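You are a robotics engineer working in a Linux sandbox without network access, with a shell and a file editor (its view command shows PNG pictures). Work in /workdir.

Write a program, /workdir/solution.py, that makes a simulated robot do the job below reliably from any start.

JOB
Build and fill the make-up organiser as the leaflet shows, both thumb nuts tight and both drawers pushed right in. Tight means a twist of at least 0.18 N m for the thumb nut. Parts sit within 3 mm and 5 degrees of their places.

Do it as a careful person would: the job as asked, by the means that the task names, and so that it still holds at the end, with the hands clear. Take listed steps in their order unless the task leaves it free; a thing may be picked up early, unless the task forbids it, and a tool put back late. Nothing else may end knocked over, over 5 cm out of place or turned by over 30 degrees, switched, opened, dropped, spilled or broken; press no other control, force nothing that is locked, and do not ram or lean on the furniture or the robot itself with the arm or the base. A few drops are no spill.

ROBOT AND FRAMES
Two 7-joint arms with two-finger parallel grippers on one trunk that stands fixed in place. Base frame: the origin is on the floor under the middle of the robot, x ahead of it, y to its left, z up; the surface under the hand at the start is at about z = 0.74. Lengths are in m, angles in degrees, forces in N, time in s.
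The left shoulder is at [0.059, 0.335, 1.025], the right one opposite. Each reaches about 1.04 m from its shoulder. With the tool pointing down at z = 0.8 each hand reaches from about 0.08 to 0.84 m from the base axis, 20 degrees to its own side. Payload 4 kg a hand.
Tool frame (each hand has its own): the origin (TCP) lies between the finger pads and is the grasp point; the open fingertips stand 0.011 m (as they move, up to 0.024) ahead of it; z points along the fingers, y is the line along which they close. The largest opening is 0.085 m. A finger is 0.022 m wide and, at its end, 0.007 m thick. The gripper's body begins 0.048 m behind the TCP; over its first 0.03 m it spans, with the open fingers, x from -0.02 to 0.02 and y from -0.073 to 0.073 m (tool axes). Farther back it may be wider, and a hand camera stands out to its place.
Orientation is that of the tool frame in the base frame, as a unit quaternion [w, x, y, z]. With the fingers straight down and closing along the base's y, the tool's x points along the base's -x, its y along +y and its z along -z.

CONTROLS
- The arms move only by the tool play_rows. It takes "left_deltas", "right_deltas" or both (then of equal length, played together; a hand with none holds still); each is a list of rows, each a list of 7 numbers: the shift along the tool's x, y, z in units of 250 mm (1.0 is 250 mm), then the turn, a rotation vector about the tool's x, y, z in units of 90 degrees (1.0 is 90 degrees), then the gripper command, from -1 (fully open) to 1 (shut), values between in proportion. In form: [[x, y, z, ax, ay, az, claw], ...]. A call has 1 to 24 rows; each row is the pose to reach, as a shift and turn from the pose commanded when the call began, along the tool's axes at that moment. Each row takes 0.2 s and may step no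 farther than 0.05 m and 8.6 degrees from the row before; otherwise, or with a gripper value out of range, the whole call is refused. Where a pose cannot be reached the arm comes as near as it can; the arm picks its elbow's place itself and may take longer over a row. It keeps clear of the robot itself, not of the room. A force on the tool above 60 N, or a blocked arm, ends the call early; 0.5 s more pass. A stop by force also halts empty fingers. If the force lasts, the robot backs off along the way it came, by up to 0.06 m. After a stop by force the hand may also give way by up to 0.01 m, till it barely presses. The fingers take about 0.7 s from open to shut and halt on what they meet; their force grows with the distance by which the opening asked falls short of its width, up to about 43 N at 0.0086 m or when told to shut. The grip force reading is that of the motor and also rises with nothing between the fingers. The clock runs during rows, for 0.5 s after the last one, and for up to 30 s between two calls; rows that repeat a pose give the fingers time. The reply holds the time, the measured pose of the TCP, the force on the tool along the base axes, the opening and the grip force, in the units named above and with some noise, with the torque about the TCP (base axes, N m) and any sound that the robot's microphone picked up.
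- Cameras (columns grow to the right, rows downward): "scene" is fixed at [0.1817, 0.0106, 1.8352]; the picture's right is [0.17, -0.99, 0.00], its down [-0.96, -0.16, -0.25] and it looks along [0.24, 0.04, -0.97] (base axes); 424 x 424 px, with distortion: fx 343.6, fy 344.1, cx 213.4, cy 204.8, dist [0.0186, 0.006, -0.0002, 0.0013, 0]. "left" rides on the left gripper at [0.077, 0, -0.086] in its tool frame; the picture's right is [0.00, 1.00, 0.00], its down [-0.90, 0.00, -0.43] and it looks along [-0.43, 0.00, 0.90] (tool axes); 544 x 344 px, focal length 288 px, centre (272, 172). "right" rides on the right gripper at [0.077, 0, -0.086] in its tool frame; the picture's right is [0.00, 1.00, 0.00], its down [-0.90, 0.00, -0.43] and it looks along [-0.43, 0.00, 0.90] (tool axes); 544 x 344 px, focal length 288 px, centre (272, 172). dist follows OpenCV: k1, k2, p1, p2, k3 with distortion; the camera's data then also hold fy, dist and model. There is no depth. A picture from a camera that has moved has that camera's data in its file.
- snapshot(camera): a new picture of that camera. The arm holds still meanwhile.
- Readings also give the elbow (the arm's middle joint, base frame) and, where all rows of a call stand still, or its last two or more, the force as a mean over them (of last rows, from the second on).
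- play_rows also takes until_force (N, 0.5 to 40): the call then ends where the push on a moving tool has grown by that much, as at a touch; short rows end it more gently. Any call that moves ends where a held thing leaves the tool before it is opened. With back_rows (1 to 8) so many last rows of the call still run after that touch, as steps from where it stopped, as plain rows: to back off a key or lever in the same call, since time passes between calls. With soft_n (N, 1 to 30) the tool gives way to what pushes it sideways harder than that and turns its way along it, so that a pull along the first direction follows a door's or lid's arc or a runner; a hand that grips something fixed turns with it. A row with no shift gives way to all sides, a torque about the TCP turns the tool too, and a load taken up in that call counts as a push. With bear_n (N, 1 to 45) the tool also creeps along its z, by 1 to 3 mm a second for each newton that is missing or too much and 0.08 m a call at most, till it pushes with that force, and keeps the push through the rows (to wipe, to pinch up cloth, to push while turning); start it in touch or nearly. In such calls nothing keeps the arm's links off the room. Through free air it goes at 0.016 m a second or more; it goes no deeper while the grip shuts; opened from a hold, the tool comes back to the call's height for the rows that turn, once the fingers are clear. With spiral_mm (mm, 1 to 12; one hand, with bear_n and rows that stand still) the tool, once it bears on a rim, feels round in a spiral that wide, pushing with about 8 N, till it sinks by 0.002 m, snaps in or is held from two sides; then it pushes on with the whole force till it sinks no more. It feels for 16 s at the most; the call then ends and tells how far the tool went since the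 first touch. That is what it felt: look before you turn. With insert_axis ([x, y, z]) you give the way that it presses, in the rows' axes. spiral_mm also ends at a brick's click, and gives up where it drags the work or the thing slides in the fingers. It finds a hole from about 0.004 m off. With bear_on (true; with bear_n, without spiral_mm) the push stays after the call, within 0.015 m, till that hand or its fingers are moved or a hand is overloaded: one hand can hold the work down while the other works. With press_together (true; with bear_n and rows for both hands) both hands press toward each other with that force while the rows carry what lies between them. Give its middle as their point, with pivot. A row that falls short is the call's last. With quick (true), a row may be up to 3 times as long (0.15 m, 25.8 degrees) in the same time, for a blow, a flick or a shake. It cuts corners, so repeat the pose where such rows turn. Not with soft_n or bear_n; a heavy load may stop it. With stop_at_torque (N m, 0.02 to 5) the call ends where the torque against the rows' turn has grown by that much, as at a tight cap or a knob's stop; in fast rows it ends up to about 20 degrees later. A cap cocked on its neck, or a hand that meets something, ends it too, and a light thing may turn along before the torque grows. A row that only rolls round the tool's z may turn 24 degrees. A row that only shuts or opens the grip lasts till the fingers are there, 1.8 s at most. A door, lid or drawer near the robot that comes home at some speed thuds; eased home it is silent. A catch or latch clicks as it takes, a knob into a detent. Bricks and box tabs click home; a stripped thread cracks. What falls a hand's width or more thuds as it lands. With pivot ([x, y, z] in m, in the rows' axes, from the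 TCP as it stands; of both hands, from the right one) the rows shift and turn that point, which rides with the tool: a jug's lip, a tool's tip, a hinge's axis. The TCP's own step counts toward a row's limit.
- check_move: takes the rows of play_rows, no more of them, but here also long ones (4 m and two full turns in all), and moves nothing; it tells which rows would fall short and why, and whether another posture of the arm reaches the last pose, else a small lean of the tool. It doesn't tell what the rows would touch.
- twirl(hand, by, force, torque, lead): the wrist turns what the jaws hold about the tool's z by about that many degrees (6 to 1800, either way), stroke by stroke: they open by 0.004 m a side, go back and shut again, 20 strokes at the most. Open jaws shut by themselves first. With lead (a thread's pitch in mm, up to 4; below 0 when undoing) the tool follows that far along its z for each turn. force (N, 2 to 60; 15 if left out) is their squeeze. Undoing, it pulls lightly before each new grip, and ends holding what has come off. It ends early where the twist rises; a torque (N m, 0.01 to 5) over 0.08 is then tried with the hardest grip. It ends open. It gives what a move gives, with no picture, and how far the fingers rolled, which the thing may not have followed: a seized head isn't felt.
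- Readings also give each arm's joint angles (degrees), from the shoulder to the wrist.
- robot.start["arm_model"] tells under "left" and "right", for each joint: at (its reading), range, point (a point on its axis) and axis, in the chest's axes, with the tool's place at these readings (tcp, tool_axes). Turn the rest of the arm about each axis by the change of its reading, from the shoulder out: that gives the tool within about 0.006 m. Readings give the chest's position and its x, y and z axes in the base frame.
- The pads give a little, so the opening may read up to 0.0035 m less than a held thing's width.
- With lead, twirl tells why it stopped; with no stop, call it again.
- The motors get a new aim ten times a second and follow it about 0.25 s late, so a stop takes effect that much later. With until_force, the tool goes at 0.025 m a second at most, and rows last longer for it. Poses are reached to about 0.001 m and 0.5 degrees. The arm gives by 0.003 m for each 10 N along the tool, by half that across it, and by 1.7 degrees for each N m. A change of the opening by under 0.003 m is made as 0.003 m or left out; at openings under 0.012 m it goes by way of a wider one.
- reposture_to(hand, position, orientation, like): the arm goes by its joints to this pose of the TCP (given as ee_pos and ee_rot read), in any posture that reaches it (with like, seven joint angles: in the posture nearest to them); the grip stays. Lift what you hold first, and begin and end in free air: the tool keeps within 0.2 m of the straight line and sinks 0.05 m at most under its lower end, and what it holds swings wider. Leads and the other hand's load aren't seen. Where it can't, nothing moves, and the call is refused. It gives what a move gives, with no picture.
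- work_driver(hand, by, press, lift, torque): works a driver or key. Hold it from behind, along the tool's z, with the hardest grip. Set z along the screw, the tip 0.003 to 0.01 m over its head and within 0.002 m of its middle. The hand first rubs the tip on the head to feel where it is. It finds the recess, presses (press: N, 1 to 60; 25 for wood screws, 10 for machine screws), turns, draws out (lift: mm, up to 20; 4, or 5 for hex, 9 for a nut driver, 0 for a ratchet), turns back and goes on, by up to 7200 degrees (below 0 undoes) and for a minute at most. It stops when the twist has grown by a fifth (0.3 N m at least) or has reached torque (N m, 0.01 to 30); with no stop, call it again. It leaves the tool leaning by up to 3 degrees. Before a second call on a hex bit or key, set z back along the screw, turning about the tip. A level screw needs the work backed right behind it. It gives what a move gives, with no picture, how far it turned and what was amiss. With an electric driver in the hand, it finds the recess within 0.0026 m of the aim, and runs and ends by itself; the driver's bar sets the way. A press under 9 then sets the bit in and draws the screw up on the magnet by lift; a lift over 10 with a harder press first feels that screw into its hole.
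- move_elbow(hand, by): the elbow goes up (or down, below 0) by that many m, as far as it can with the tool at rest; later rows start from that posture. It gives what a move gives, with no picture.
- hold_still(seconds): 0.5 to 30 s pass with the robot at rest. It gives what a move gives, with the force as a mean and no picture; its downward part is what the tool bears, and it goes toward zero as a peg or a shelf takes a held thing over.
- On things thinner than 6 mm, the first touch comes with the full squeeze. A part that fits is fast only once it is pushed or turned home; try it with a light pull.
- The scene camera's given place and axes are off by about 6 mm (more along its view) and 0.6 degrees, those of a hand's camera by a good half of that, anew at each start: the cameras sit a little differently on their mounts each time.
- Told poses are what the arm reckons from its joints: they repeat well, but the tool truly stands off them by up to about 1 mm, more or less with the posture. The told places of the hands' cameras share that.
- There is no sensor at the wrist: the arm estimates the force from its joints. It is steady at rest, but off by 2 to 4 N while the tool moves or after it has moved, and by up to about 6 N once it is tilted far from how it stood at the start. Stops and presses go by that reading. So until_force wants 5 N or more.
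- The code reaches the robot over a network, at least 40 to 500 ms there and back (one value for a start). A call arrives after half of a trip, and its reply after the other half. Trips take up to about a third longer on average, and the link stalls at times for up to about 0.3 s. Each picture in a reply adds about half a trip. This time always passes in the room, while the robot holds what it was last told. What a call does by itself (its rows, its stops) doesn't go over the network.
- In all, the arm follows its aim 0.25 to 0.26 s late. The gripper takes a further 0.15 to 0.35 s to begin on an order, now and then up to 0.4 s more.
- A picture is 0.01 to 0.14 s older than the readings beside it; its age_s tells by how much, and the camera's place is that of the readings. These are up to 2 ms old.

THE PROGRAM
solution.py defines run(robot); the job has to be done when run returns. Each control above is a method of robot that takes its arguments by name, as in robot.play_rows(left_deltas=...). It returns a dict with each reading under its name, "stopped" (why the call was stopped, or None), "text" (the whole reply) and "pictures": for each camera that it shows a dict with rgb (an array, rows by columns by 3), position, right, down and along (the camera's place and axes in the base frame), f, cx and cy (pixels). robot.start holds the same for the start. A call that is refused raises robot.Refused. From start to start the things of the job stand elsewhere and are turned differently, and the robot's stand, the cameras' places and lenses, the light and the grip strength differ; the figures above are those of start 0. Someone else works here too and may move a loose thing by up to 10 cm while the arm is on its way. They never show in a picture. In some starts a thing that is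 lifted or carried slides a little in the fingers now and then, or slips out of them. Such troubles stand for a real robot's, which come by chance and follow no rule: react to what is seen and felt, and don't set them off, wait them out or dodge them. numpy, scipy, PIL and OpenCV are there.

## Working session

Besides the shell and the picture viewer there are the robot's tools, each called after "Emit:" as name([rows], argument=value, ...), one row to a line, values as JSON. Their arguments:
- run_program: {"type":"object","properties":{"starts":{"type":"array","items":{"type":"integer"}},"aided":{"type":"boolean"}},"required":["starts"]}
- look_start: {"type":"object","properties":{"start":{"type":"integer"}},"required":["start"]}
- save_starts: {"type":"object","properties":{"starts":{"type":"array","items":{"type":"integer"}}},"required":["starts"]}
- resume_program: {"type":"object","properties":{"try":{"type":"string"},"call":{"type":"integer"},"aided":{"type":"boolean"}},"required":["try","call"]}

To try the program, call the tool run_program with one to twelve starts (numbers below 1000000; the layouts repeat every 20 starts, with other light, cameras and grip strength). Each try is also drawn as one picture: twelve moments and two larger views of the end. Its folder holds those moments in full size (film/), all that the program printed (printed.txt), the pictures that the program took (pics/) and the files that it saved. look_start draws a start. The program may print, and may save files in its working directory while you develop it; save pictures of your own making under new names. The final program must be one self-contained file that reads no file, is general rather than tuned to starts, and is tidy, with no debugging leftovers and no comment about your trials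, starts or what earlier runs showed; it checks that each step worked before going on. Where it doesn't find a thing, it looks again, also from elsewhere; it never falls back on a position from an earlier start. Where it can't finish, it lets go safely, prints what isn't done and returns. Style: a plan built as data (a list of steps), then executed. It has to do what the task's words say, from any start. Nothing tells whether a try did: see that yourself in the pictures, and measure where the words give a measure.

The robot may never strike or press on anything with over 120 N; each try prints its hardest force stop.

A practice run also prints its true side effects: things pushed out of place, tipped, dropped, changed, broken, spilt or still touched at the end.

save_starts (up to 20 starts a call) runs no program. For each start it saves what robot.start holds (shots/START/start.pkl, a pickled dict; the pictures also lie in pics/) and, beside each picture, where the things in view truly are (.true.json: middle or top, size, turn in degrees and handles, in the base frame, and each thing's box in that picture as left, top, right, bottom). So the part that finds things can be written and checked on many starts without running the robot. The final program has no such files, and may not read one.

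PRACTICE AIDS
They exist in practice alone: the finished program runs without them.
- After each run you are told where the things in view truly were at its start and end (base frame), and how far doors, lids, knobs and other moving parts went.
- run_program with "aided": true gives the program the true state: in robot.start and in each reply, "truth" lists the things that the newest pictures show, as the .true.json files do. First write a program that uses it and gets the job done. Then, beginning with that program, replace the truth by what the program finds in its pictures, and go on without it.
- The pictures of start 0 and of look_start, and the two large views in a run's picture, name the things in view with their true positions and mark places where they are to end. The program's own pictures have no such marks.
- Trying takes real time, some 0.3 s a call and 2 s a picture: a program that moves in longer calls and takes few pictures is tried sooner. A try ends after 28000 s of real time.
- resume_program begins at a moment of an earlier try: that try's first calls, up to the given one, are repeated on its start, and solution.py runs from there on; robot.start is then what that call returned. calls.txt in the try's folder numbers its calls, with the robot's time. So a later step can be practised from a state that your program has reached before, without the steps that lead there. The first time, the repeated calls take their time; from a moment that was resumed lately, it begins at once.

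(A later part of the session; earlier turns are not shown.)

```bash
cd /workdir; cat src/d_fit.py src/e_rig.py
```

```text
# ---------------------------------------------------------------- fitting parts to pictures

class View:
    """A hand camera's picture, with the poses and openings of both hands when it was taken."""

    def __init__(self, picture, hand, tools, gaps, mounts):
        self.hand, self.tools, self.gaps, self.mounts = hand, tools, gaps, mounts
        self.rgb = np.asarray(picture["rgb"], np.float32)
        self.smooth = cv2.GaussianBlur(self.rgb, (0, 0), 0.7)
        self.focal = picture["f"]
        self.centre = np.array([picture["cx"], picture["cy"]]) - 0.5
        self.size = np.array(self.rgb.shape[1::-1])
        self.error = np.eye(4)
        self.grippers = {name: gripper_shape(round(gaps[name] / MM)) for name in HANDS}

    def camera(self, thing=None):
        """The camera's pose; the arm's own error doesn't count for what this hand holds."""
        riding = thing is not None and thing.holder == self.hand
        return self.tools[self.hand] @ (np.eye(4) if riding else self.error) @ self.mounts[self.hand]

    def pixels(self, local):
        return self.focal * local[..., :2] / np.maximum(local[..., 2:], 1e-4) + self.centre

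    def project(self, points):
        return self.pixels(apply(inv(self.camera()), points))

    def inside(self, pixels, margin=3):
        return ((pixels >= margin) & (pixels < self.size - 1 - margin)).all(-1)

    def blockers(self, things, seen):
        """What may stand between the camera and the thing `seen`: shapes, their poses and how much to grow them."""
        return ([(thing.shape, thing.placed(self.tools), -0.0002 if thing is seen else 0.0004) for thing in things]
                + [(self.grippers[name], self.tools[name], 0.0008 if name == self.hand else 0.004) for name in HANDS])


def hidden(points, eye, blockers):
    """Which of the points lie behind one of the blockers."""
    behind = np.zeros(len(points), bool)
    for shape, pose, grow in blockers:
        back = inv(pose)
        start = apply(back, points)
        ray = apply(back, eye) - start
        ray[np.abs(ray) < 1e-9] = 1e-9
        near = ~behind & crosses(start, ray, shape.bounds, grow)
        if near.any():
            behind[near] = crosses(start[near], ray[near], shape.boxes, grow)
    return behind


def crosses(start, ray, boxes, grow):
    """Whether each ray meets any of the boxes between its start and nine tenths of its length."""
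    first = (boxes[None, :, :, 0] - grow - start[:, None]) / ray[:, None]
    second = (boxes[None, :, :, 1] + grow - start[:, None]) / ray[:, None]
    enter, leave = np.minimum(first, second).max(2), np.maximum(first, second).min(2)
    return ((leave > np.maximum(enter, 0.008)) & (enter < 0.9)).any(1)


def sample(image, pixels):
    shape = pixels.shape[:-1]
    flatted = pixels.reshape(-1, 2).astype(np.float32)
    padded = np.vstack([flatted, np.zeros((-len(flatted) % 256 + 256, 2), np.float32)]).reshape(-1, 256, 2)
    values = cv2.remap(image, padded, None, cv2.INTER_LINEAR, borderMode=cv2.BORDER_REPLICATE)
    return values.reshape(-1, *image.shape[2:])[:len(flatted)].reshape(*shape, *image.shape[2:])


class Sighting:
    """The edge points of one thing that one view should show, and where the picture has them."""

    def __init__(self, thing, view, scene):
        self.thing, self.view = thing, view
        pose, camera = thing.placed(view.tools), view.camera(thing)
        self.points, self.tangents, self.groups = thing.shape.edges(apply(inv(pose), camera[:3, 3]))
        self.project()
        self.keep(view.inside(self.pixels, 4) & (self.local[:, 2] > 0.03) & (self.stretch > 0.25))
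        scene = [thing] + [other for other in scene if other is not thing]
        self.keep(~hidden(apply(pose, self.points), camera[:3, 3], view.blockers(scene, thing)))
        self.keep(~self.crowded())

    def keep(self, mask):
        self.points, self.tangents, self.groups = self.points[mask], self.tangents[mask], self.groups[mask]
        self.project()

    def project(self):
        view = self.view
        self.relative = inv(view.camera(self.thing)) @ self.thing.placed(view.tools)
        self.local = apply(self.relative, self.points)
        self.pixels = view.pixels(self.local)
        along = view.pixels(self.local + 1e-4 * self.tangents @ self.relative[:3, :3].T) - self.pixels
        self.stretch = np.linalg.norm(along, axis=1) * self.local[:, 2] / view.focal / 1e-4
        self.along = unit(along)
        self.normals = self.along[:, ::-1] * (1, -1)

    def crowded(self):
        """Points with another edge so close beside them that the two blur into one."""
        step = self.pixels[None] - self.pixels[:, None]
        across = np.abs(np.einsum("ijk,ik->ij", step, self.normals))
        beside = np.abs(np.einsum("ijk,ik->ij", step, self.along)) < 7
        parallel = np.abs(self.along @ self.along.T) > 0.95
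        return ((across > 0.35) & (across < 2.6) & beside & parallel & (self.groups[:, None] != self.groups)).any(1)

    def search(self, radius):
        """Look along each point's normal for the likeliest edge within `radius` pixels."""
        offsets = np.arange(-radius - 1, radius + 1.01, 0.5)
        grid = (self.pixels[:, None, None] + offsets[None, :, None, None] * self.normals[:, None, None]
                + np.array([-1.0, 0, 1.0])[None, None, :, None] * self.along[:, None, None])
        profile = sample(self.view.smooth, grid).mean(2)
        contrast = (np.linalg.norm(profile[:, 2:] - profile[:, :-2], axis=2)
                    / np.sqrt(np.linalg.norm(profile[:, 1:-1], axis=2) + 40))
        middle, before, after = contrast[:, 1:-1], contrast[:, :-2], contrast[:, 2:]
        peaks = (middle >= before) & (middle > after) & (middle > 0.3)
        merit = peaks * np.sqrt(middle) * np.exp(-0.5 * (offsets[2:-2] / (0.7 * radius)) ** 2)
        best = (np.arange(len(merit)), merit.argmax(1))
        bend = np.minimum(before[best] + after[best] - 2 * middle[best], -1e-6)
        found = offsets[2:-2][best[1]] + 0.25 * (before[best] - after[best]) / bend
        self.strength = np.where(peaks[best], np.minimum(middle[best] / 1.2, 1.0), 0.0)
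        self.found = self.pixels + np.where(peaks[best], found, 0)[:, None] * self.normals

    def misses(self):
        self.project()
        return ((self.found - self.pixels) * self.normals).sum(1)

    def slopes(self, origin):
        """How each point's picture moves along its normal with a twist in the frame `origin` (camera axes)."""
        depth = self.local[:, 2]
        gradient = self.view.focal / depth[:, None] * np.c_[self.normals, -(self.normals * self.local[:, :2]).sum(1) / depth]
        gradient, points = gradient @ origin[:3, :3], apply(inv(origin), self.local)
        return np.hstack([gradient, np.cross(points, gradient)])


def spread(x, y, z, about_x, about_y, about_z):
    """Standard deviations of a pose, given in mm and degrees."""
    return np.r_[np.array([x, y, z]) * MM, np.radians([about_x, about_y, about_z])]


STANDING = spread(20, 20, 0.4, 0.1, 0.1, 20)
ARM_ERROR = spread(0.3, 0.3, 0.3, 0.04, 0.04, 0.04)
MOUNT_ERROR = spread(3, 3, 3, 0.4, 0.4, 0.4)


def fit(freedom, views, scene, radii=(5, 3, 2, 1.5), calibrate=False, priors=None, riders=()):
    """Move things (thing: standard deviations) till their edges lie on those in the views.

    The edges of `riders` count for the things that hold them. The last view is taken as true, the
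    others may be off by the arm's error. With `calibrate` the cameras' mounts move too. Gives for
    each thing the share of its edge points that were found.
    """
    things = list(freedom)
    watched = things + [rider for rider in riders if rider not in freedom]
    hands = sorted({view.hand for view in views}) if calibrate else []
    mounts = views[0].mounts
    for view in views:
        view.error = np.eye(4)
    loose = views if calibrate else views[:-1]
    blocks = things + loose + hands
    pivots = {thing: thing.pivot() for thing in things}
    origins = {thing: (priors or {}).get(thing, thing.pose) for thing in things}
    arm_errors = [ARM_ERROR * (1 if calibrate or view.hand == views[-1].hand else 4) for view in loose]
    stiffness = np.concatenate([freedom[thing] for thing in things] + arm_errors + [MOUNT_ERROR] * len(hands)) ** -2.0
    for radius in radii:
        sightings = [Sighting(thing, view, scene) for thing in watched for view in views]
        sightings = [sighting for sighting in sightings if len(sighting.points)]
        for sighting in sightings:
            sighting.search(radius)
        for scale in radius * np.array([1.0, 0.6, 0.4, 0.3]):
            errors = [inv(pivots[thing]) @ thing.pose @ inv(origins[thing]) @ pivots[thing] for thing in things]
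            errors += [view.error for view in loose] + [inv(CAMERA_MOUNT) @ mounts[hand] for hand in hands]
            normal = np.diag(stiffness)
            pull = -stiffness * np.concatenate([to_vector(error) for error in errors])
            for sighting in sightings:
                thing, view, misses = sighting.thing, sighting.view, sighting.misses()
                columns = {}
                for mover in (thing, thing.holder):
                    if mover in freedom:
                        pivot = mover.placed(view.tools) @ inv(mover.pose) @ pivots[mover]
                        columns[blocks.index(mover)] = sighting.slopes(inv(view.camera(thing)) @ pivot)
                if view in loose and thing.holder != view.hand:
                    columns[blocks.index(view)] = -sighting.slopes(inv(mounts[view.hand]))
                if calibrate:
                    columns[blocks.index(view.hand)] = -sighting.slopes(np.eye(4))
                weights = sighting.strength / (1 + (misses / scale) ** 2) ** 2
                weights /= 0.3 ** 2 + 0.12 ** 2 * np.bincount(sighting.groups, weights)[sighting.groups]
                slopes = np.hstack(list(columns.values()))
                index = np.concatenate([np.arange(6 * block, 6 * block + 6) for block in columns])
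                normal[np.ix_(index, index)] += slopes.T @ (slopes * weights[:, None])
                pull[index] += slopes.T @ (weights * misses)
            for block, step in zip(blocks, np.linalg.solve(normal, pull).reshape(-1, 6)):
                if isinstance(block, Thing):
                    block.pose = pivots[block] @ from_vector(step) @ inv(pivots[block]) @ block.pose
                elif isinstance(block, View):
                    block.error = block.error @ from_vector(step)
                else:
                    mounts[block] = mounts[block] @ from_vector(step)
    shares = {}
    for thing in things:
        own = [s for s in sightings if s.thing is thing or s.thing.holder is thing and s.thing not in freedom]
        hits = np.concatenate([(np.abs(s.misses()) < 1.0) & (s.strength > 0) for s in own] + [np.zeros(0)])
        shares[thing] = hits.sum() / max(len(hits), 15)
    return shares


# ---------------------------------------------------------------- moving the robot

class Trouble(Exception):
    """A step didn't go as it should."""


class Rig:
    """The robot's newest readings, its arms and the calibration of the hand cameras."""

    def __init__(self, robot):
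        self.robot = robot
        self.readings = robot.start
        self.mounts = {hand: CAMERA_MOUNT.copy() for hand in HANDS}
        self.arms = {hand: Arm(self, hand) for hand in HANDS}

    def call(self, control, **arguments):
        try:
            self.readings = getattr(self.robot, control)(**arguments)
        except self.robot.Refused as refusal:
            raise Trouble(f"{control} was refused: {refusal}")
        called(self, control, arguments)  #dbg
        return self.readings

    def tools(self):
        return {hand: arm.pose() for hand, arm in self.arms.items()}

    def gaps(self):
        return {hand: arm.gap() for hand, arm in self.arms.items()}

    def look(self, *hands):
        """Pictures of these hands' cameras, once the arms are at rest."""
        self.call("hold_still", seconds=0.5)
        pictures = {hand: self.robot.snapshot(camera=hand)["pictures"][hand] for hand in hands}
        tools = self.tools()
        for hand, picture in pictures.items():
            axes = Rotation.from_matrix(np.array([picture["right"], picture["down"], picture["along"]]).T)
            tools[hand] = frame(picture["position"], axes.as_matrix()) @ inv(CAMERA_MOUNT)
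            self.arms[hand].note_pictured(tools[hand])
        views = [View(pictures[hand], hand, tools, self.gaps(), self.mounts) for hand in hands]
        pictured(views)  #dbg
        return views


class Arm:
    """One arm. Poses are those of the TCP, in the frame in which its camera's places are told."""

    def __init__(self, rig, hand):
        self.rig, self.hand = rig, hand
        self.offset = np.zeros(3)
        self.aim = self.told()
        self.claw = -1.0

    def reading(self, name):
        return self.rig.readings[f"{self.hand}_{name}"]

    def told(self):
        w, x, y, z = self.reading("ee_rot")
        return frame(self.reading("ee_pos"), Rotation.from_quat([x, y, z, w]).as_matrix())

    def pose(self):
        return shift(*self.offset) @ self.told()

    def aimed(self):
        return shift(*self.offset) @ self.aim

    def gap(self):
        return self.reading("finger_gap")

    def note_pictured(self, tool):
        self.offset = tool[:3, 3] - self.told()[:3, 3]

    def play(self, poses, free=True, **options):
        """Play poses as rows. Gives why the call was stopped, if it was."""
        poses = [shift(*-self.offset) @ pose for pose in poses]
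        while poses:
            count = min(len(poses), 20)
            steps = [to_vector(inv(self.aim) @ pose) for pose in poses[:count]]
            rows = [[float(value) for value in (*step[:3] / 0.25, *step[3:] / (np.pi / 2), self.claw)] for step in steps]
            stopped = self.rig.call("play_rows", **{self.hand + "_deltas": rows}, **options)["stopped"]
            self.aim, poses = poses[count - 1], poses[count:]
            distance, angle = apart(self.aim, self.told())
            short = free and (distance > 0.004 or angle > 2)
            if stopped or short:
                self.aim = self.told()
                return stopped or "it fell short"
        return None

    def line(self, target, pace=0.04, **options):
        return self.play(between(self.aimed(), target, pace), **options)

    def follow(self, poses):
        """Play poses through free air."""
        stopped = self.play(poses)
        if stopped:
            raise Trouble(f"the {self.hand} arm didn't get where it should: {stopped}")

    def go(self, target, pace=0.04):
        self.follow(between(self.aimed(), target, pace))

    def feel(self, target, force=5, pace=0.003):
        """Go straight to a pose, or till the push has grown by `force`. Tells whether something was met."""
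        return self.line(target, pace, free=False, until_force=force) is not None

    def swing(self, target, joints):
        """Go to a pose by the joints, ending in the posture nearest to `joints`."""
        told = shift(*-self.offset) @ target
        x, y, z, w = Rotation.from_matrix(told[:3, :3]).as_quat()
        stopped = self.rig.call("reposture_to", hand=self.hand, position=told[:3, 3].tolist(),
                                orientation=[float(w), float(x), float(y), float(z)], like=joints)["stopped"]
        self.aim = told if apart(told, self.told())[0] < 0.003 else self.told()
        if stopped:
            raise Trouble(f"the {self.hand} arm didn't get where it should: {stopped}")

    def jaws(self, gap):
        claw = float(np.clip(1 - 2 * gap / OPENING, -1, 1))
        if claw != self.claw:
            self.claw = claw
            self.play([self.aimed()], free=False)
```

```bash
cd /workdir; cat src/f_find.py src/g_grips.py
```

```text
# ---------------------------------------------------------------- finding parts on the table

# Ranges of hue (degrees), saturation and brightness, all against the table's grey.
COLOURS = {"pine": ((55, 75), (0.11, 0.40), (1.0, 9)), "oak": ((52, 72), (0.14, 0.42), (0.35, 1.7)),
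           "cherry": ((41, 57), (0.12, 0.38), (0.7, 9)), "pink": ((5, 43), (0.07, 0.32), (0.5, 9)),
           "green": ((140, 215), (0.04, 0.4), (0.3, 9)), "purple": ((262, 318), (0.06, 0.5), (0.2, 9)),
           "gold": ((60, 95), (0.15, 0.8), (0.3, 9)), "red": ((15, 37), (0.30, 2), (0.5, 9)),
           "orange": ((43, 60), (0.28, 0.8), (0.6, 9)), "white": ((-20, 380), (-1, 0.11), (1.3, 9)),
           "black": ((-20, 380), (-1, 0.2), (-1, 0.72))}
GOLD_END = 0.030


def within(values, limits, softness):
    return np.clip(np.minimum(values - limits[0], limits[1] - values) / softness + 0.5, 0, 1)


def silhouette(view, pose, shape, mask, near=0.02):
    """Clear the mask where a shape stands in the view."""
    for box in shape.boxes:
        local = apply(inv(view.camera()) @ pose, np.stack(np.meshgrid(*box), -1).reshape(-1, 3))
        ahead, behind = local[local[:, 2] > near], local[local[:, 2] <= near]
        cuts = [a + (b - a) * (a[2] - near) / (a[2] - b[2]) for a in ahead for b in behind]
        if len(ahead):
            corners = np.round(view.pixels(np.vstack([ahead] + cuts))).astype(np.int32)
            cv2.fillConvexPoly(mask, cv2.convexHull(corners), 0)


class Evidence:
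    """What a view tells about things that aren't known yet: colours and edges where nothing known stands."""

    def __init__(self, view, known):
        self.view = view
        self.open = np.ones(view.rgb.shape[:2], np.uint8)
        for hand in HANDS:
            silhouette(view, view.tools[hand], view.grippers[hand], self.open)
        for thing in known:
            silhouette(view, thing.placed(view.tools), thing.shape, self.open)
        self.open = cv2.erode(self.open, np.ones((5, 5)), borderValue=0)
        pixels = view.smooth[::4, ::4].reshape(-1, 3) + 1
        level = pixels.mean(1)
        greys = pixels[(np.abs(pixels / level[:, None] - 1).max(1) < 0.2) & (level > 50) & (level < 170)]
        red, green, blue = np.moveaxis(view.smooth / (np.median(greys, 0) if len(greys) else 95.0), 2, 0)
        across, up = red - green, (red + green - 2 * blue) / np.sqrt(3)
        self.hue = np.degrees(np.arctan2(up, across)) % 360
        self.saturation = np.hypot(across, up) / (red + green + blue + 0.1)
        self.brightness = np.maximum(np.maximum(red, green), blue)
        tone = np.sqrt(view.smooth + 15)
        along_x, along_y = (cv2.Sobel(tone, cv2.CV_32F, *order) / 8 for order in ((1, 0), (0, 1)))
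        self.tensor = cv2.GaussianBlur(np.dstack([(along_x ** 2).sum(2), (along_x * along_y).sum(2),
                                                  (along_y ** 2).sum(2)]), (0, 0), 1.0)

    def likeness(self, colour):
        hue, saturation, brightness = COLOURS[colour]
        around = 1
        if colour == "black":
            around = np.where(self.open, np.minimum(self.brightness, 1.2), 0.85).astype(np.float32)
            around = cv2.morphologyEx(around, cv2.MORPH_CLOSE, np.ones((25, 25))) + 0.01
        return (within(self.hue, hue, 6) * within(self.saturation, saturation, 0.04)
                * within(self.brightness / around, brightness, 0.2) * self.open).astype(np.float32)


def paints(thing, count, random):
    """Points on a thing, and the colour of each."""
    points = thing.shape.surface(0.004)
    if thing.kind == "wall":
        points = points[points[:, 2] > np.where(points[:, 1] < -0.002, DECK_Z - 1, WALL_TOP - 1) * MM]
    if thing.kind == "leaflet":
        points = points[(points[:, 1] == 0) & (points[:, 2] < 0.12)]
    gold = (thing.kind == "lipstick") & (points[:, 2] < GOLD_END)
    gold |= (thing.kind == "drawer") & (points[:, 1] < -DRAWER[1] / 2 * MM - 0.004)
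    chance = np.where(gold, 0.25 / max(gold.sum(), 1), 0.75 / (~gold).sum())
    drawn = random.choice(len(points), count, p=chance / chance.sum())
    return points[drawn], np.where(gold[drawn], "gold", thing.colour)


class Template:
    """A thing and its riders at rest on the table: coloured points, edge points and a ring around them."""

    def __init__(self, thing, riders, rest, random):
        family = [(thing, rest)] + [(rider, rest @ rider.pose) for rider in riders]
        painted = [paints(member, 64 // len(family), random) if member.colour else (np.zeros((0, 3)), [])
                   for member, _ in family]
        self.points = np.vstack([apply(pose, points) for (_, pose), (points, _) in zip(family, painted)])
        self.colours = np.concatenate([colours for _, colours in painted])
        edges = np.vstack([np.c_[apply(pose, member.shape.points), member.shape.tangents @ pose[:3, :3].T]
                           for member, pose in family])
        edges = edges[random.choice(len(edges), 80)]
        self.edges, self.tangents = edges[:, :3], edges[:, 3:]
        corners = np.vstack([apply(pose, member.shape.surface(0.02)) for member, pose in family])
        self.low, self.high = corners.min(0), corners.max(0)
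        low, high = self.low - 0.012, self.high + 0.012
        self.reach = np.linalg.norm(high[:2] - low[:2]) / 2
        self.ring = np.array([(*(low + (high - low) * share)[:2], 0) for t in np.arange(6) / 6
                              for share in ((t, 0, 0), (1, t, 0), (1 - t, 1, 0), (0, 1 - t, 0))])

    def rate(self, places, layers, edges):
        """How well the template fits at each place (x, y, yaw in radians)."""
        poses = np.tile(np.eye(4), (len(places), 1, 1))
        poses[:, :3, :3] = Rotation.from_euler("z", places[:, 2]).as_matrix()
        poses[:, :3, 3] = np.c_[places[:, :2], np.full(len(places), TABLE)]
        sums, weights = np.zeros((3, len(places))), np.zeros((3, len(places)))
        for evidence, likeness in layers:
            view, known = evidence.view, evidence.open.astype(np.float32)
            relative = (inv(view.camera()) @ poses)[:, :3].astype(np.float32)
            origins = relative[:, :, 3]
            near = view.inside(view.pixels(origins), -view.focal * self.reach / np.maximum(origins[:, 2:], 0.05))
            if not near.any():
                continue
            relative = relative[near]

            def seen(points):
                local = relative @ np.c_[points, np.ones(len(points))].T.astype(np.float32)
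                return view.pixels(local.transpose(0, 2, 1)).astype(np.float32)

            def read(image, pixels):
                return cv2.remap(image, pixels, None, cv2.INTER_LINEAR)

            inner, ring = seen(self.points), seen(self.ring)
            ring[self.shadowed(-np.einsum("nij,ni->nj", relative[:, :, :3], relative[:, :, 3]))] = -9
            for colour, image in likeness.items():
                sums[0, near] += read(image, inner[:, self.colours == colour]).sum(1) / len(self.points)
            sums[1, near] += np.max([read(image, ring) for image in likeness.values()], 0).mean(1)
            weights[0, near] += read(known, inner).mean(1)
            weights[1, near] += read(known, ring).mean(1)
            if edges:
                at = seen(self.edges)
                dx, dy = np.moveaxis(unit(seen(self.edges + 0.001 * self.tangents) - at), 2, 0)
                xx, xy, yy = np.moveaxis(read(evidence.tensor, at), 2, 0)
                across = xx * dy * dy - 2 * xy * dx * dy + yy * dx * dx
                counted = read(known, at)
                sums[2, near] += (np.maximum(2 * across - xx - yy, 0) / (xx + yy + 0.03) * counted).mean(1)
                weights[2, near] += counted.mean(1)
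        colour, spill, edge = sums / (weights + [[0.8], [0.05], [0.4]])
        return (colour - spill) * (0.2 + edge if edges else 1)

    def shadowed(self, eyes):
        """Which of the ring's points the thing itself may hide from each eye."""
        ray = eyes[:, None, :2] - self.ring[:, :2] + 1e-9
        first, second = ((side[:2] - self.ring[:, :2]) / ray for side in (self.low, self.high))
        enter, leave = np.minimum(first, second).max(2), np.maximum(first, second).min(2)
        return (leave > np.maximum(enter, 0)) & (enter < self.high[2] / eyes[:, 2:])

    def guesses(self, layers, count, random):
        """Places at which some point of the template lies on a pixel of its colour."""
        places = []
        for evidence, likeness in layers:
            camera = evidence.view.camera()
            for colour, image in likeness.items():
                blobs = (image > 0.4).astype(np.uint8)
                _, labels, sizes, _ = cv2.connectedComponentsWithStats(blobs)
                rows, columns = np.nonzero(blobs & (sizes[labels, 4] > 8))
                if not len(rows):
                    continue
                chance = sizes[labels[rows, columns], 4] ** -0.6
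                drawn = random.choice(len(rows), count // len(layers) // len(likeness), p=chance / chance.sum())
                rays = np.c_[(np.c_[columns, rows][drawn] - evidence.view.centre) / evidence.view.focal, np.ones(len(drawn))]
                rays = rays @ camera[:3, :3].T
                x, y, z = random.choice(self.points[self.colours == colour], len(drawn)).T
                hits = camera[:3, 3] + rays * ((TABLE + z - camera[2, 3]) / np.minimum(rays[:, 2], -0.05))[:, None]
                yaw = random.uniform(-np.pi, np.pi, len(drawn))
                places.append(np.c_[hits[:, 0] - np.cos(yaw) * x + np.sin(yaw) * y,
                                    hits[:, 1] - np.sin(yaw) * x - np.cos(yaw) * y, yaw])
        return np.vstack(places + [np.zeros((0, 3))])

    def search(self, layers, allowed, random):
        """The likeliest places with their ratings, found by scattering ever less around the best so far."""
        places = self.guesses(layers, 8000, random)
        places = places[allowed(places)]
        if not len(places):
            return []
        scale = np.array([1, 1, 1 / self.reach])
        for stage, scatter in enumerate(np.geomspace(0.25 * self.reach, 0.001, 10)):
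            ratings, best = self.rate(places, layers, stage > 1), []
            ratings[~allowed(places)] = -1
            while len(best) < (40 if stage < 4 else 10) and ratings.max() > -1:
                best.append((ratings.max(), places[ratings.argmax()]))
                away = places - best[-1][1]
                away[:, 2] = wrap(away[:, 2], 2 * np.pi)
                ratings[np.linalg.norm(away / scale, axis=1) < 0.004 + 0.2 * self.reach] = -1
            places = np.array([place for _, place in best])
            young = np.repeat(places, 25, 0)
            places = np.vstack([places, places + (0, 0, np.pi), young + random.normal(0, scatter, young.shape) * scale])
        return best


def vacant(points, things):
    """Which of these places on the table (x, y) aren't taken by one of the things."""
    free = np.ones(len(points), bool)
    for thing in things:
        local = apply(inv(thing.placed()), np.c_[points, np.full(len(points), TABLE + 0.01)])
        free &= ~((local[:, :2] > thing.shape.low[:2] - 0.006) & (local[:, :2] < thing.shape.high[:2] + 0.006)
                  & (np.abs(local[:, 2:]) < 0.2)).all(1)
    return free


def locate(thing, riders, rests, views, known, allowed):
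    """Put a thing where the views show it best. Gives how sure that is: colour rating and share of edges."""
    random = np.random.default_rng(0)
    evidences = [Evidence(view, known) for view in views]
    colours = {"gold", *(member.colour for member in [thing] + riders)}
    likeness = [{colour: evidence.likeness(colour) for colour in colours} for evidence in evidences]
    standing = [other for other in known if other.holder is None]
    options = []
    for rest in rests:
        template = Template(thing, riders, rest, random)
        layers = [(evidence, {colour: images[colour] for colour in sorted(set(template.colours))})
                  for evidence, images in zip(evidences, likeness)]
        found = template.search(layers, lambda places: allowed(places) & vacant(places[:, :2], standing), random)
        options += [(rating, flat(x, y, TABLE, np.degrees(yaw)) @ rest) for rating, (x, y, yaw) in found]
    options.sort(key=lambda option: -option[0])
    results = [(0.0, 0.0, thing.pose)]
    for rating, pose in options[:6]:
        if rating > 0.5 * options[0][0] > 0:
            thing.holder, thing.pose = None, pose
            share = fit({thing: STANDING}, views, known + [thing] + riders, (4, 2.5, 1.5), riders=riders)[thing]
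            results.append((rating, share, thing.pose))
    rating, share, thing.pose = max(results, key=lambda result: result[0] * min(result[1], 0.75) ** 3)
    return rating, share


# ---------------------------------------------------------------- ways to hold the parts

def box_gaps(boxes, poses, others):
    """The least gap between `boxes` at each of the poses and the boxes `others`; below 0 where they overlap."""
    own = poses[:, :3, :3].transpose(0, 2, 1)
    fixed = np.broadcast_to(np.eye(3), own.shape)
    axes = np.concatenate([fixed, own, np.cross(own[:, :, None], fixed[:, None]).reshape(-1, 9, 3)], 1)
    lengths = np.linalg.norm(axes, axis=2, keepdims=True)
    axes = np.where(lengths > 1e-3, axes / (lengths + 1e-9), axes[:, :1]).transpose(0, 2, 1).astype(np.float32)
    turned = own.astype(np.float32) @ axes
    middles = boxes.mean(2) @ turned + poses[:, None, :3, 3] @ axes
    halves = np.ptp(boxes, axis=2) / 2 @ np.abs(turned)
    gaps = np.abs(middles[:, :, None] - (others.mean(2) @ axes)[:, None])
    gaps -= halves[:, :, None] + (np.ptp(others, axis=2) / 2 @ np.abs(axes))[:, None]
    return gaps.max(3).min((1, 2))


def separation(shape, poses, other, pose, enough=0.04):
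    """How far a shape at each of the poses stays from another; exact only up to `enough`."""
    poses = inv(pose) @ poses
    gaps = np.linalg.norm(np.maximum(np.abs(poses[:, :3, :3] @ shape.middle + poses[:, :3, 3] - other.middle)
                                     - (other.high - other.middle), 0), axis=1) - shape.radius
    for boxes, others in ((shape.bounds, other.bounds), (shape.boxes, other.bounds), (shape.boxes, other.boxes)):
        near = gaps < enough
        if near.any():
            gaps[near] = box_gaps(boxes, poses[near], others)
    return gaps


class Grip(NamedTuple):
    """The tool's pose in a part's frame, the width held and the opening around it (mm), and how poor a hold it is."""
    pose: np.ndarray
    width: int
    opening: int
    cost: float


@lru_cache(None)
def grips_of(kind):
    found = []
    for closing, width, opening, cost, leans, spots in pinches(kind):
        down = unit(closing * closing[2] - UP) if abs(closing[2]) < 0.99 else np.array([0, 1.0, 0])
        for lean in leans:
            along = Rotation.from_rotvec(np.radians(lean) * closing).apply(down)
            for side in (1, -1):
                axes = np.c_[np.cross(side * closing, along), side * closing, along]
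                poses = np.array([frame(np.array(spot) * MM + along * (depth * MM - fingertip(width * MM)), axes)
                                  for spot, depth in spots])
                fitting = np.flatnonzero(separation(gripper_shape(opening), poses, SHAPES[kind], np.eye(4)) > 0.0012)
                found += [Grip(poses[index], width, opening, cost + 0.25 * index) for index in fitting[:2]]
    return found


@lru_cache(None)
def pushes_of(kind):
    """Poses in which the shut fingers touch a drawer's knob from the front."""
    found = []
    for roll, pitch, spin in product(range(-40, 41, 20), range(-20, 61, 10), (90, -90)):
        axes = rot("y", roll) @ rot("x", pitch) @ rot("z", spin) @ rot("y", 180)
        tip = np.array([0, -DRAWER[1] / 2 - KNOB_LENGTH, KNOB_Z]) * MM
        start = frame(tip + axes[:, 2] * (7 * MM * np.cos(np.radians(1.5 * pitch)) - fingertip(0)), axes)
        poses = moved([start] * 150, np.outer(np.arange(150), (0, -0.2 * MM, 0)))
        touching = np.flatnonzero(separation(gripper_shape(0), poses, SHAPES[kind], np.eye(4)) < 0)
        found.append(Grip(poses[touching[-1]], 0, 0, abs(roll) / 40 + abs(pitch) / 20))
    return found


def pinches(kind):
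    """Closing direction, width, opening, cost and leans of each pinch, and spots with the fingertips' depth past them."""
    x, y, z = np.eye(3)
    upper = range(-60, 61, 10)
    if kind == "wall":
        return [(x, 5, 20, 0, upper, [((0, 28, 58), 14), ((0, 28, 63), 11)]),
                (x, 5, 20, 0.3, upper, [((0, 48, 58), 14)]), (x, 5, 20, 0.3, upper, [((0, 8, 58), 14)]),
                (x, 5, 20, 1, upper, [((0, -36, 28), 12)])]
    if kind in ("mirror", "divider"):
        middle = [(0, 160), (-25, 152), (25, 152)] if kind == "mirror" else [(0, 58)]
        return ([(y, 5, 20, 0, upper, [((along, 0, height), 15)]) for along, height in middle]
                + [(y, 5, 20, abs(along) / 100, upper, [((along, 0, 58), 14)]) for along in (-100, -86, -72, 72, 86, 100)])
    if kind == "deck":
        return [(y, 57, 68, 0, range(-50, 51, 10), [((end, 0, 2.5), 9), ((end, 0, 2.5), 5)]) for end in (-160, 160)]
    if kind == "nut":
        return [(rot("z", yaw) @ x, 26, 42, 0, [0], [((0, 0, 6.5), 3.5)]) for yaw in range(0, 180, 15)]
    if kind == "drawer":
        knob = [((0, out, KNOB_Z), depth) for out, depth in ((-38, 8), (-40, 8), (-42, 8), (-44, 7), (-46, 6), (-49, 5))]
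        return ([(rot("y", roll) @ x, 15, 32, abs(roll) / 60, range(-75, 76, 15), knob) for roll in range(-45, 46, 15)]
                + [(y, 3, 18, 1.5, upper, [((0, 27.7, 27), 10)])]
                + [(x, 3, 18, 1.5, upper, [((side, 0, 27), 10)]) for side in (-38.2, 38.2)])
    if kind == "cup":
        return ([(y, 36, 50, abs(along) / 60, upper, [((along, 0, 88), 10), ((along, 0, 91), 7)]) for along in (-18, 0, 18)]
                + [(x, 3, 16, 1, upper, [((side, 0, 88), 10), ((side, 0, 92), 7)]) for side in (-37.7, 37.7)]
                + [(x, 78, 85, 1.5, upper, [((0, 0, 88), 10), ((0, 0, 91), 7)])])
    return [(closing, 18, 32, 0, upper, [((0, 0, 74), 10), ((0, 0, 75), 7)]) for closing in (x, y)]


def symmetries(kind):
    """The turns that leave a part as it was."""
    count = {"divider": 2, "deck": 2, "cup": 2, "lipstick": 4, "nut": 24}.get(kind, 1)
    return [turn("z", 360 * index / count) for index in range(count)]
```

```bash
cd /workdir; cat src/h_plan.py
```

```text
# ---------------------------------------------------------------- planning moves

ROOMY = 0.025
BACK = 0.05
LIFT = np.array([0 * UP, 0.03 * UP])
TRUNK = Shape([[(-300, 150), (-450, 450), (0, 1150)]])
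TABLE_TOP = Shape([[(0, 1500), (-1500, 1500), (0, TABLE / MM)]])
STANDERS = ("nut", "drawer", "cup", "lipstick")


class Berth(NamedTuple):
    """A pose for a part, and the shifts that lead from there out into free air."""
    pose: np.ndarray
    way: np.ndarray


class Meeting(NamedTuple):
    """A pose in the air at which the other hand takes a part over, and its grip."""
    pose: np.ndarray
    grip: Grip


@lru_cache(None)
def limb_shape(length):
    return Shape([[span(0, 100), span(0, 100), (-length / MM - 30, 50)]])


def other_hand(hand):
    return HANDS[1 - HANDS.index(hand)]


def cheapest(costs, count):
    """The indices of the least finite costs."""
    order = np.argsort(costs, axis=None, kind="stable")[:count]
    return [np.unravel_index(index, costs.shape) for index in order if np.isfinite(costs.flat[index])]


class Planner:
    """Tells which poses and ways are free, from the things known and the arms' build."""

    def __init__(self, start, things):
        self.things = things
        self.arms = {hand: Kinematics(start, hand) for hand in HANDS}
        self.ignored = []
        self.area = None

    def obstacles(self, moving=None):
        return [(thing.shape, thing.placed()) for thing in self.things
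                if thing.holder not in HANDS and thing is not moving and thing not in self.ignored]

    def clearance(self, shape, poses, obstacles):
        gaps = np.full(len(poses), 0.04)
        for other, pose in obstacles + [(TABLE_TOP, np.eye(4)), (TRUNK, np.eye(4))]:
            gaps = np.minimum(gaps, separation(shape, poses, other, pose))
        return gaps

    def room(self, hand, tools):
        """The least room of the joints (degrees) at each of the poses, whatever the stack's shape."""
        arm = self.arms[hand]
        return arm.room(arm.solve(tools.reshape(-1, 4, 4))).reshape(tools.shape[:-2])

    def limbs(self, hand, tools):
        """The forearm's and the upper arm's shapes and poses."""
        arm = self.arms[hand]
        elbows, wrists = arm.bones(arm.solve(tools))
        limbs = []
        for start, end, length in ((elbows, wrists, arm.fore), (arm.shoulder, elbows, arm.upper)):
            along = unit(end - start)
            across = unit(np.cross(along, (0.01, 0.02, 1)))
            poses = np.tile(np.eye(4), (len(tools), 1, 1))
            poses[:, :3, :3], poses[:, :3, 3] = np.stack([across, np.cross(along, across), along], 2), end
            limbs.append((limb_shape(length), poses))
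        return limbs

    def hand_clearance(self, hand, tools, opening, obstacles):
        """How far the gripper and the forearm stay from everything at each of these poses."""
        gaps = self.clearance(gripper_shape(opening), tools, obstacles)
        forearm, poses = self.limbs(hand, tools)[0]
        for other, pose in obstacles:
            gaps = np.minimum(gaps, separation(forearm, poses, other, pose))
        return gaps

    def arm_clearance(self, hand, tools, load, other):
        """How far an arm and its load stay from the other arm, which is given as (tool pose, load)."""
        def bodies(name, poses, held):
            return (self.limbs(name, poses) + [(gripper_shape(60), poses)]
                    + ([(held.shape, poses @ held.pose)] if held else []))
        theirs = bodies(other_hand(hand), other[0][None], other[1])
        return np.min([separation(shape, poses, their, pose[0], 0.1)
                       for shape, poses in bodies(hand, tools, load) for their, pose in theirs], 0)

    def rate(self, hand, thing, grips, berth):
        """The cost of each grip on a part that comes to a berth or leaves it; inf where it can't be done."""
        tools = berth.pose @ np.array([grip.pose for grip in grips])
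        shifts = np.vstack([berth.way[:1]] + [np.linspace(a, b, 3)[1:] for a, b in zip(berth.way, berth.way[1:])])
        carried = np.stack([moved(tools, step) for step in shifts], 1)
        emptied = np.stack([carried[:, 0] @ shift(z=-back) for back in (0, BACK / 2, BACK)], 1)
        room = self.room(hand, np.concatenate([carried, emptied], 1)).min(1)
        gaps, obstacles = np.where((room > 0) & (tools[:, 2, 2] < -0.25), 0.04, -1), self.obstacles(thing)
        for stack, sizes in ((emptied, [grip.opening for grip in grips]), (carried, [grip.width for grip in grips])):
            for size in set(sizes):
                some = (gaps > 0.0012) & (np.array(sizes) == size)
                if some.any():
                    least = self.hand_clearance(hand, stack[some].reshape(-1, 4, 4), size, obstacles)
                    gaps[some] = np.minimum(gaps[some], least.reshape(some.sum(), -1).min(1))
        loose = [(other.shape, other.pose) for other in self.things
                 if other.holder is None and other is not thing and other.kind in STANDERS and other not in self.ignored]
        if min([separation(thing.shape, moved([berth.pose] * len(shifts), shifts), *pair).min() for pair in loose] + [1]) < 0:
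            gaps[:] = -1
        costs = (np.array([grip.cost for grip in grips]) / 2 + 3 * (1 + tools[:, 2, 2])
                 + 1.5 * np.exp(-np.maximum(room, 0) / 10) + np.exp(-np.maximum(gaps, 0) / 0.004))
        return np.where(gaps > 0.0012, costs, np.inf)

    def rate_seatings(self, hand, thing, grips, berth):
        """Costs by symmetry of the part (rows) and grip (columns)."""
        turned = [grip._replace(pose=symmetry @ grip.pose) for symmetry in symmetries(thing.kind) for grip in grips]
        return self.rate(hand, thing, turned, berth).reshape(-1, len(grips))

    def route(self, hand, start, spin, goal, opening, load=None, other=None, moving=None):
        """Rows that lead from one tool pose to another through free air, or None.

        The hand leaves and arrives along straight lines; between those its joints move evenly.
        """
        arm, obstacles = self.arms[hand], self.obstacles(moving)

        def clearance(tools):
            gaps = self.hand_clearance(hand, tools, opening, obstacles)
            if load:
                gaps = np.minimum(gaps, self.clearance(load.shape, tools @ load.pose, obstacles))
            if other:
                gaps = np.minimum(gaps, self.arm_clearance(hand, tools, load, other) * 0.5)
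            return gaps

        def exits(pose):
            inward = unit((arm.shoulder - pose[:3, 3]) * (1, 1, 0))
            least = min(clearance(pose[None])[0] - 0.0005, 0.008)
            found = [(0.0, np.zeros((0, 4, 4)), pose)] if least >= 0.008 else []
            back, slant = -pose[:3, 2], unit(UP + inward)
            for first, second in ((UP, UP), (back, UP), (UP, slant), (unit(2 * UP + inward),) * 2, (back, slant),
                                  (unit(UP + 2 * inward), slant), (back, back)):
                line = moved([pose] * 11, np.cumsum([0.02 * first] * 3 + [0.03 * second] * 8, 0))
                gaps, room = clearance(line), arm.room(arm.solve(line) * (1, 1, 1, 1, 1, 0))
                good = np.cumprod((gaps >= least) & (room > -3))
                found += [(0.03 * index + 0.001 * len(found), line[:index + 1], line[index])
                          for index in (1, 2, 4, 6, 8, 10) if good[index] and gaps[index] > 0.012]
            return found

        pairs = sorted(product(exits(start), exits(goal)), key=lambda pair: pair[0][0] + pair[1][0])
        best = (0.008, None)
        for (_, out, first), (_, back, last) in pairs[:6] + pairs[6::max(len(pairs) // 30, 1)] + pairs[-3:]:
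            ends = arm.solve(np.array([first, last]))
            ends[0, 5] = spin + wrap(ends[0, 5] - spin)
            fine = arm.forward(np.linspace(*ends, 40))
            steps = np.maximum(np.linalg.norm(np.diff(fine[:, :3, 3], axis=0), axis=1) / 0.04,
                               Rotation.from_matrix((inv(fine[:-1]) @ fine[1:])[:, :3, :3]).magnitude() / np.radians(7.2))
            travel = np.r_[0, np.cumsum(steps)]
            shares = np.interp(np.linspace(0, travel[-1], 2 * int(travel[-1]) + 3), travel, np.linspace(0, 1, 40))
            middle = arm.forward(ends[0] + shares[:, None] * (ends[1] - ends[0]))
            gaps = clearance(middle)
            away = np.linalg.norm(middle[:, None, :3, 3] - middle[[0, -1], :3, 3], axis=2)
            least = (gaps + np.maximum(ROOMY + 0.002 - gaps[[0, -1]] - 0.3 * away, 0).max(1)).min()
            if least > best[0] and gaps.min() > 0.006:
                best = (least, np.concatenate([out, middle[2::2], back[-2::-1], [goal]]))
            if best[0] >= ROOMY:
                break
        return best[1]

    def can_carry(self, hand, thing, grip, start, goal):
        """Whether a part can be carried from one pose to another in this grip."""
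        start, goal = start @ grip.pose, goal @ grip.pose
        spin = self.arms[hand].solve(start[None])[0, 5]
        return self.route(hand, start, spin, goal, grip.width, Thing(thing.kind, inv(grip.pose)), moving=thing) is not None

    def twist(self, hand, starts, goals):
        """A cost for how far the wrist has to spin between tool poses."""
        spins = [self.arms[hand].solve(poses.reshape(-1, 4, 4))[:, 5].reshape(poses.shape[:-2]) for poses in (starts, goals)]
        return np.abs(spins[1] - spins[0]) / 250

    def seating(self, hand, thing, grip, start, berth):
        """The berth, turned so that a part held in this grip can be brought there from `start`, or None."""
        goals = berth.pose @ np.array(symmetries(thing.kind))
        costs = self.rate_seatings(hand, thing, [grip], berth)[:, 0] + self.twist(hand, start @ grip.pose, goals @ grip.pose)
        for index, in cheapest(costs, 3):
            if self.can_carry(hand, thing, grip, start, moved(goals[index], berth.way[-1])):
                return Berth(goals[index], berth.way)
        return None

    def good_grips(self, hand, thing, berth, count):
        grips = grips_of(thing.kind)
        return [grips[index] for index, in cheapest(self.rate_seatings(hand, thing, grips, berth).min(0), count)]

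    def spot(self, hand, thing, grip, start, takers, shunned=None):
        """A free berth on the table for a held part, from which one of the takers (hand, grip) can fetch it."""
        grid = np.array(list(product(np.arange(0.2, 0.8, 0.025), np.arange(-0.6, 0.6, 0.025))))
        grid = grid[[cv2.pointPolygonTest(self.area, (x, y), True) > thing.shape.radius / 2 for x, y in grid]]
        if shunned is not None:
            grid = grid[np.linalg.norm(grid[:, None] - shunned[:, :2], axis=2).min(1) > 0.16]
        poses = np.array([flat(x, y, TABLE, yaw) for x, y in grid for yaw in range(0, 360, 30)]).reshape(-1, 4, 4)
        gaps = np.min([separation(thing.shape, poses, *pair) for pair in self.obstacles(thing)], 0)
        poses, gaps = poses[gaps > 0.012], np.minimum(gaps[gaps > 0.012], 0.04)
        if not len(poses) or not takers:
            return None
        rooms = np.array([self.room(name, poses @ other.pose) for name, other in takers])
        rooms = np.minimum(np.minimum(rooms, self.room(hand, poses @ grip.pose)), 25)
        costs = -rooms / 25 - gaps / 0.03 + np.linalg.norm(poses[:, :3, 3] - start[:3, 3], axis=1)
        costs = np.where(rooms > 3, costs + 0.05 * np.arange(len(takers))[:, None], np.inf)
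        for index, in cheapest(costs.min(0), 60):
            berth, (name, other) = Berth(poses[index], LIFT), takers[costs[:, index].argmin()]
            if (np.isfinite(self.rate(hand, thing, [grip], berth) + self.rate(name, thing, [other], berth))[0]
                    and self.can_carry(hand, thing, grip, start, moved(berth.pose, LIFT[-1]))):
                return berth
        return None

    def meeting(self, hand, thing, grip, start, offered):
        """A meeting at which the other hand takes a held part over in one of the offered grips, or None."""
        taker, obstacles = other_hand(hand), self.obstacles(thing)
        turns = np.concatenate([euler("zx", *np.array(list(product(range(0, 360, 15), (0, 90, -90)))).T),
                                Rotation.random(200, random_state=0).as_matrix()])
        poses = np.array([frame(place, rotation) for rotation in turns
                          for place in product((0.38, 0.48), (-0.1, 0, 0.1), (1.0, 1.08))]) @ shift(*-thing.shape.middle)
        poses = poses[np.min([self.room(hand, poses @ grip.pose @ shift(z=-back)) for back in (0, BACK)], 0) > 5]
        backs = np.array([shift(z=-back) for back in (0, BACK / 2, BACK)])
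        apart_by = np.array([min(separation(gripper_shape(other.opening), other.pose @ backs, gripper_shape(grip.opening),
                                            grip.pose @ back).min() for back in backs) for other in offered])
        costs = np.where(apart_by > 0.012, 0.02 * np.arange(len(offered)) - 50 * np.minimum(apart_by, 0.04), np.inf)
        for index, in cheapest(costs, 6) if len(poses) else []:
            given, taken = poses @ grip.pose, poses @ offered[index].pose
            rooms = np.minimum(self.room(hand, given), self.room(taker, taken[:, None] @ backs).min(1))
            costs = np.where(rooms > 5, given[:, 2, 2] + taken[:, 2, 2] - np.minimum(rooms, 25) / 25, np.inf)
            for which, in cheapest(costs, 60):
                limbs = [self.limbs(name, tools[which][None]) for name, tools in ((hand, given), (taker, taken))]
                if (min(separation(*first, second[0], second[1][0], 0.1)[0] for first, second in product(*limbs)) > 0.06
                        and self.hand_clearance(taker, taken[which] @ backs, offered[index].opening, obstacles).min() > 0.03
                        and self.clearance(thing.shape, poses[which][None], obstacles)[0] > 0.03
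                        and self.can_carry(hand, thing, grip, start, poses[which])):
                    return Meeting(poses[which], offered[index])
        return None

    def detour(self, hand, thing, grip, start, offers):
        """Where a held part goes so as to change its grip for one of the offers (hand: grips), or None."""
        if thing.kind in STANDERS:
            berth = self.spot(hand, thing, grip, start, [(name, other) for name in HANDS for other in offers[name][:12]])
            if berth:
                return berth
        return self.meeting(hand, thing, grip, start, offers[other_hand(hand)]) if offers[other_hand(hand)] else None

    def offers(self, thing, berth):
        return {hand: self.good_grips(hand, thing, berth, 80) for hand in HANDS}

    def fetching(self, things, berth, shunned=()):
        """Which of the things to pick up, with which hand and grip, for it to get to the berth; or None."""
        grips, goals = grips_of(things[0].kind), berth.pose @ np.array(symmetries(things[0].kind))
        held = np.array([grip.pose for grip in grips])
        takes = np.array([[self.rate(hand, thing, grips, Berth(thing.placed(), LIFT)) for hand in HANDS] for thing in things])
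        puts = np.array([self.rate_seatings(hand, things[0], grips, berth) for hand in HANDS])
        twists = np.array([[self.twist(hand, thing.placed() @ held, goals[:, None] @ held) for hand in HANDS] for thing in things])
        for which, side, index in cheapest((takes[:, :, None] + puts + twists).min(2), 12):
            thing, hand = things[which], HANDS[side]
            if self.seating(hand, thing, grips[index], moved(thing.placed(), LIFT[-1]), berth):
                return thing, hand, grips[index]
        offers = self.offers(things[0], berth)
        for side in HANDS:
            if things[0].kind not in STANDERS and not offers[other_hand(side)]:
                takes[:, HANDS.index(side)] = np.inf
        candidates = cheapest(takes, 200)
        for which, side, index in candidates[:4] + candidates[4::5] if any(offers.values()) else []:
            thing, hand = things[which], HANDS[side]
            if self.detour(hand, thing, grips[index], moved(thing.placed(), LIFT[-1]), offers):
                return thing, hand, grips[index]
        return None

    def viewpoints(self, hand, target, distances, tilts, others=()):
        """Free tool poses from which the camera has the target a little above its picture's middle."""
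        distance, tilt, azimuth, roll = np.array(list(product(distances, tilts, range(0, 360, 30), range(0, 360, 45)))).T
        cameras = np.tile(np.eye(4), (len(roll), 1, 1))
        cameras[:, :3, :3] = euler("ZYZ", azimuth, 180 - tilt, roll)
        cameras[:, :3, 3] = target - distance[:, None] * cameras[:, :3, 2]
        tools = cameras @ turn("x", -8) @ inv(CAMERA_MOUNT)
        tools = tools[(self.room(hand, tools) > 10) & (tools[:, 2, 2] < -0.1)]
        if len(tools):
            tools = tools[self.hand_clearance(hand, tools, 85, self.obstacles()) > 0.03]
        for other in others:
            if len(tools):
                tools = tools[self.arm_clearance(hand, tools, None, other) > 0.06]
        return tools
```

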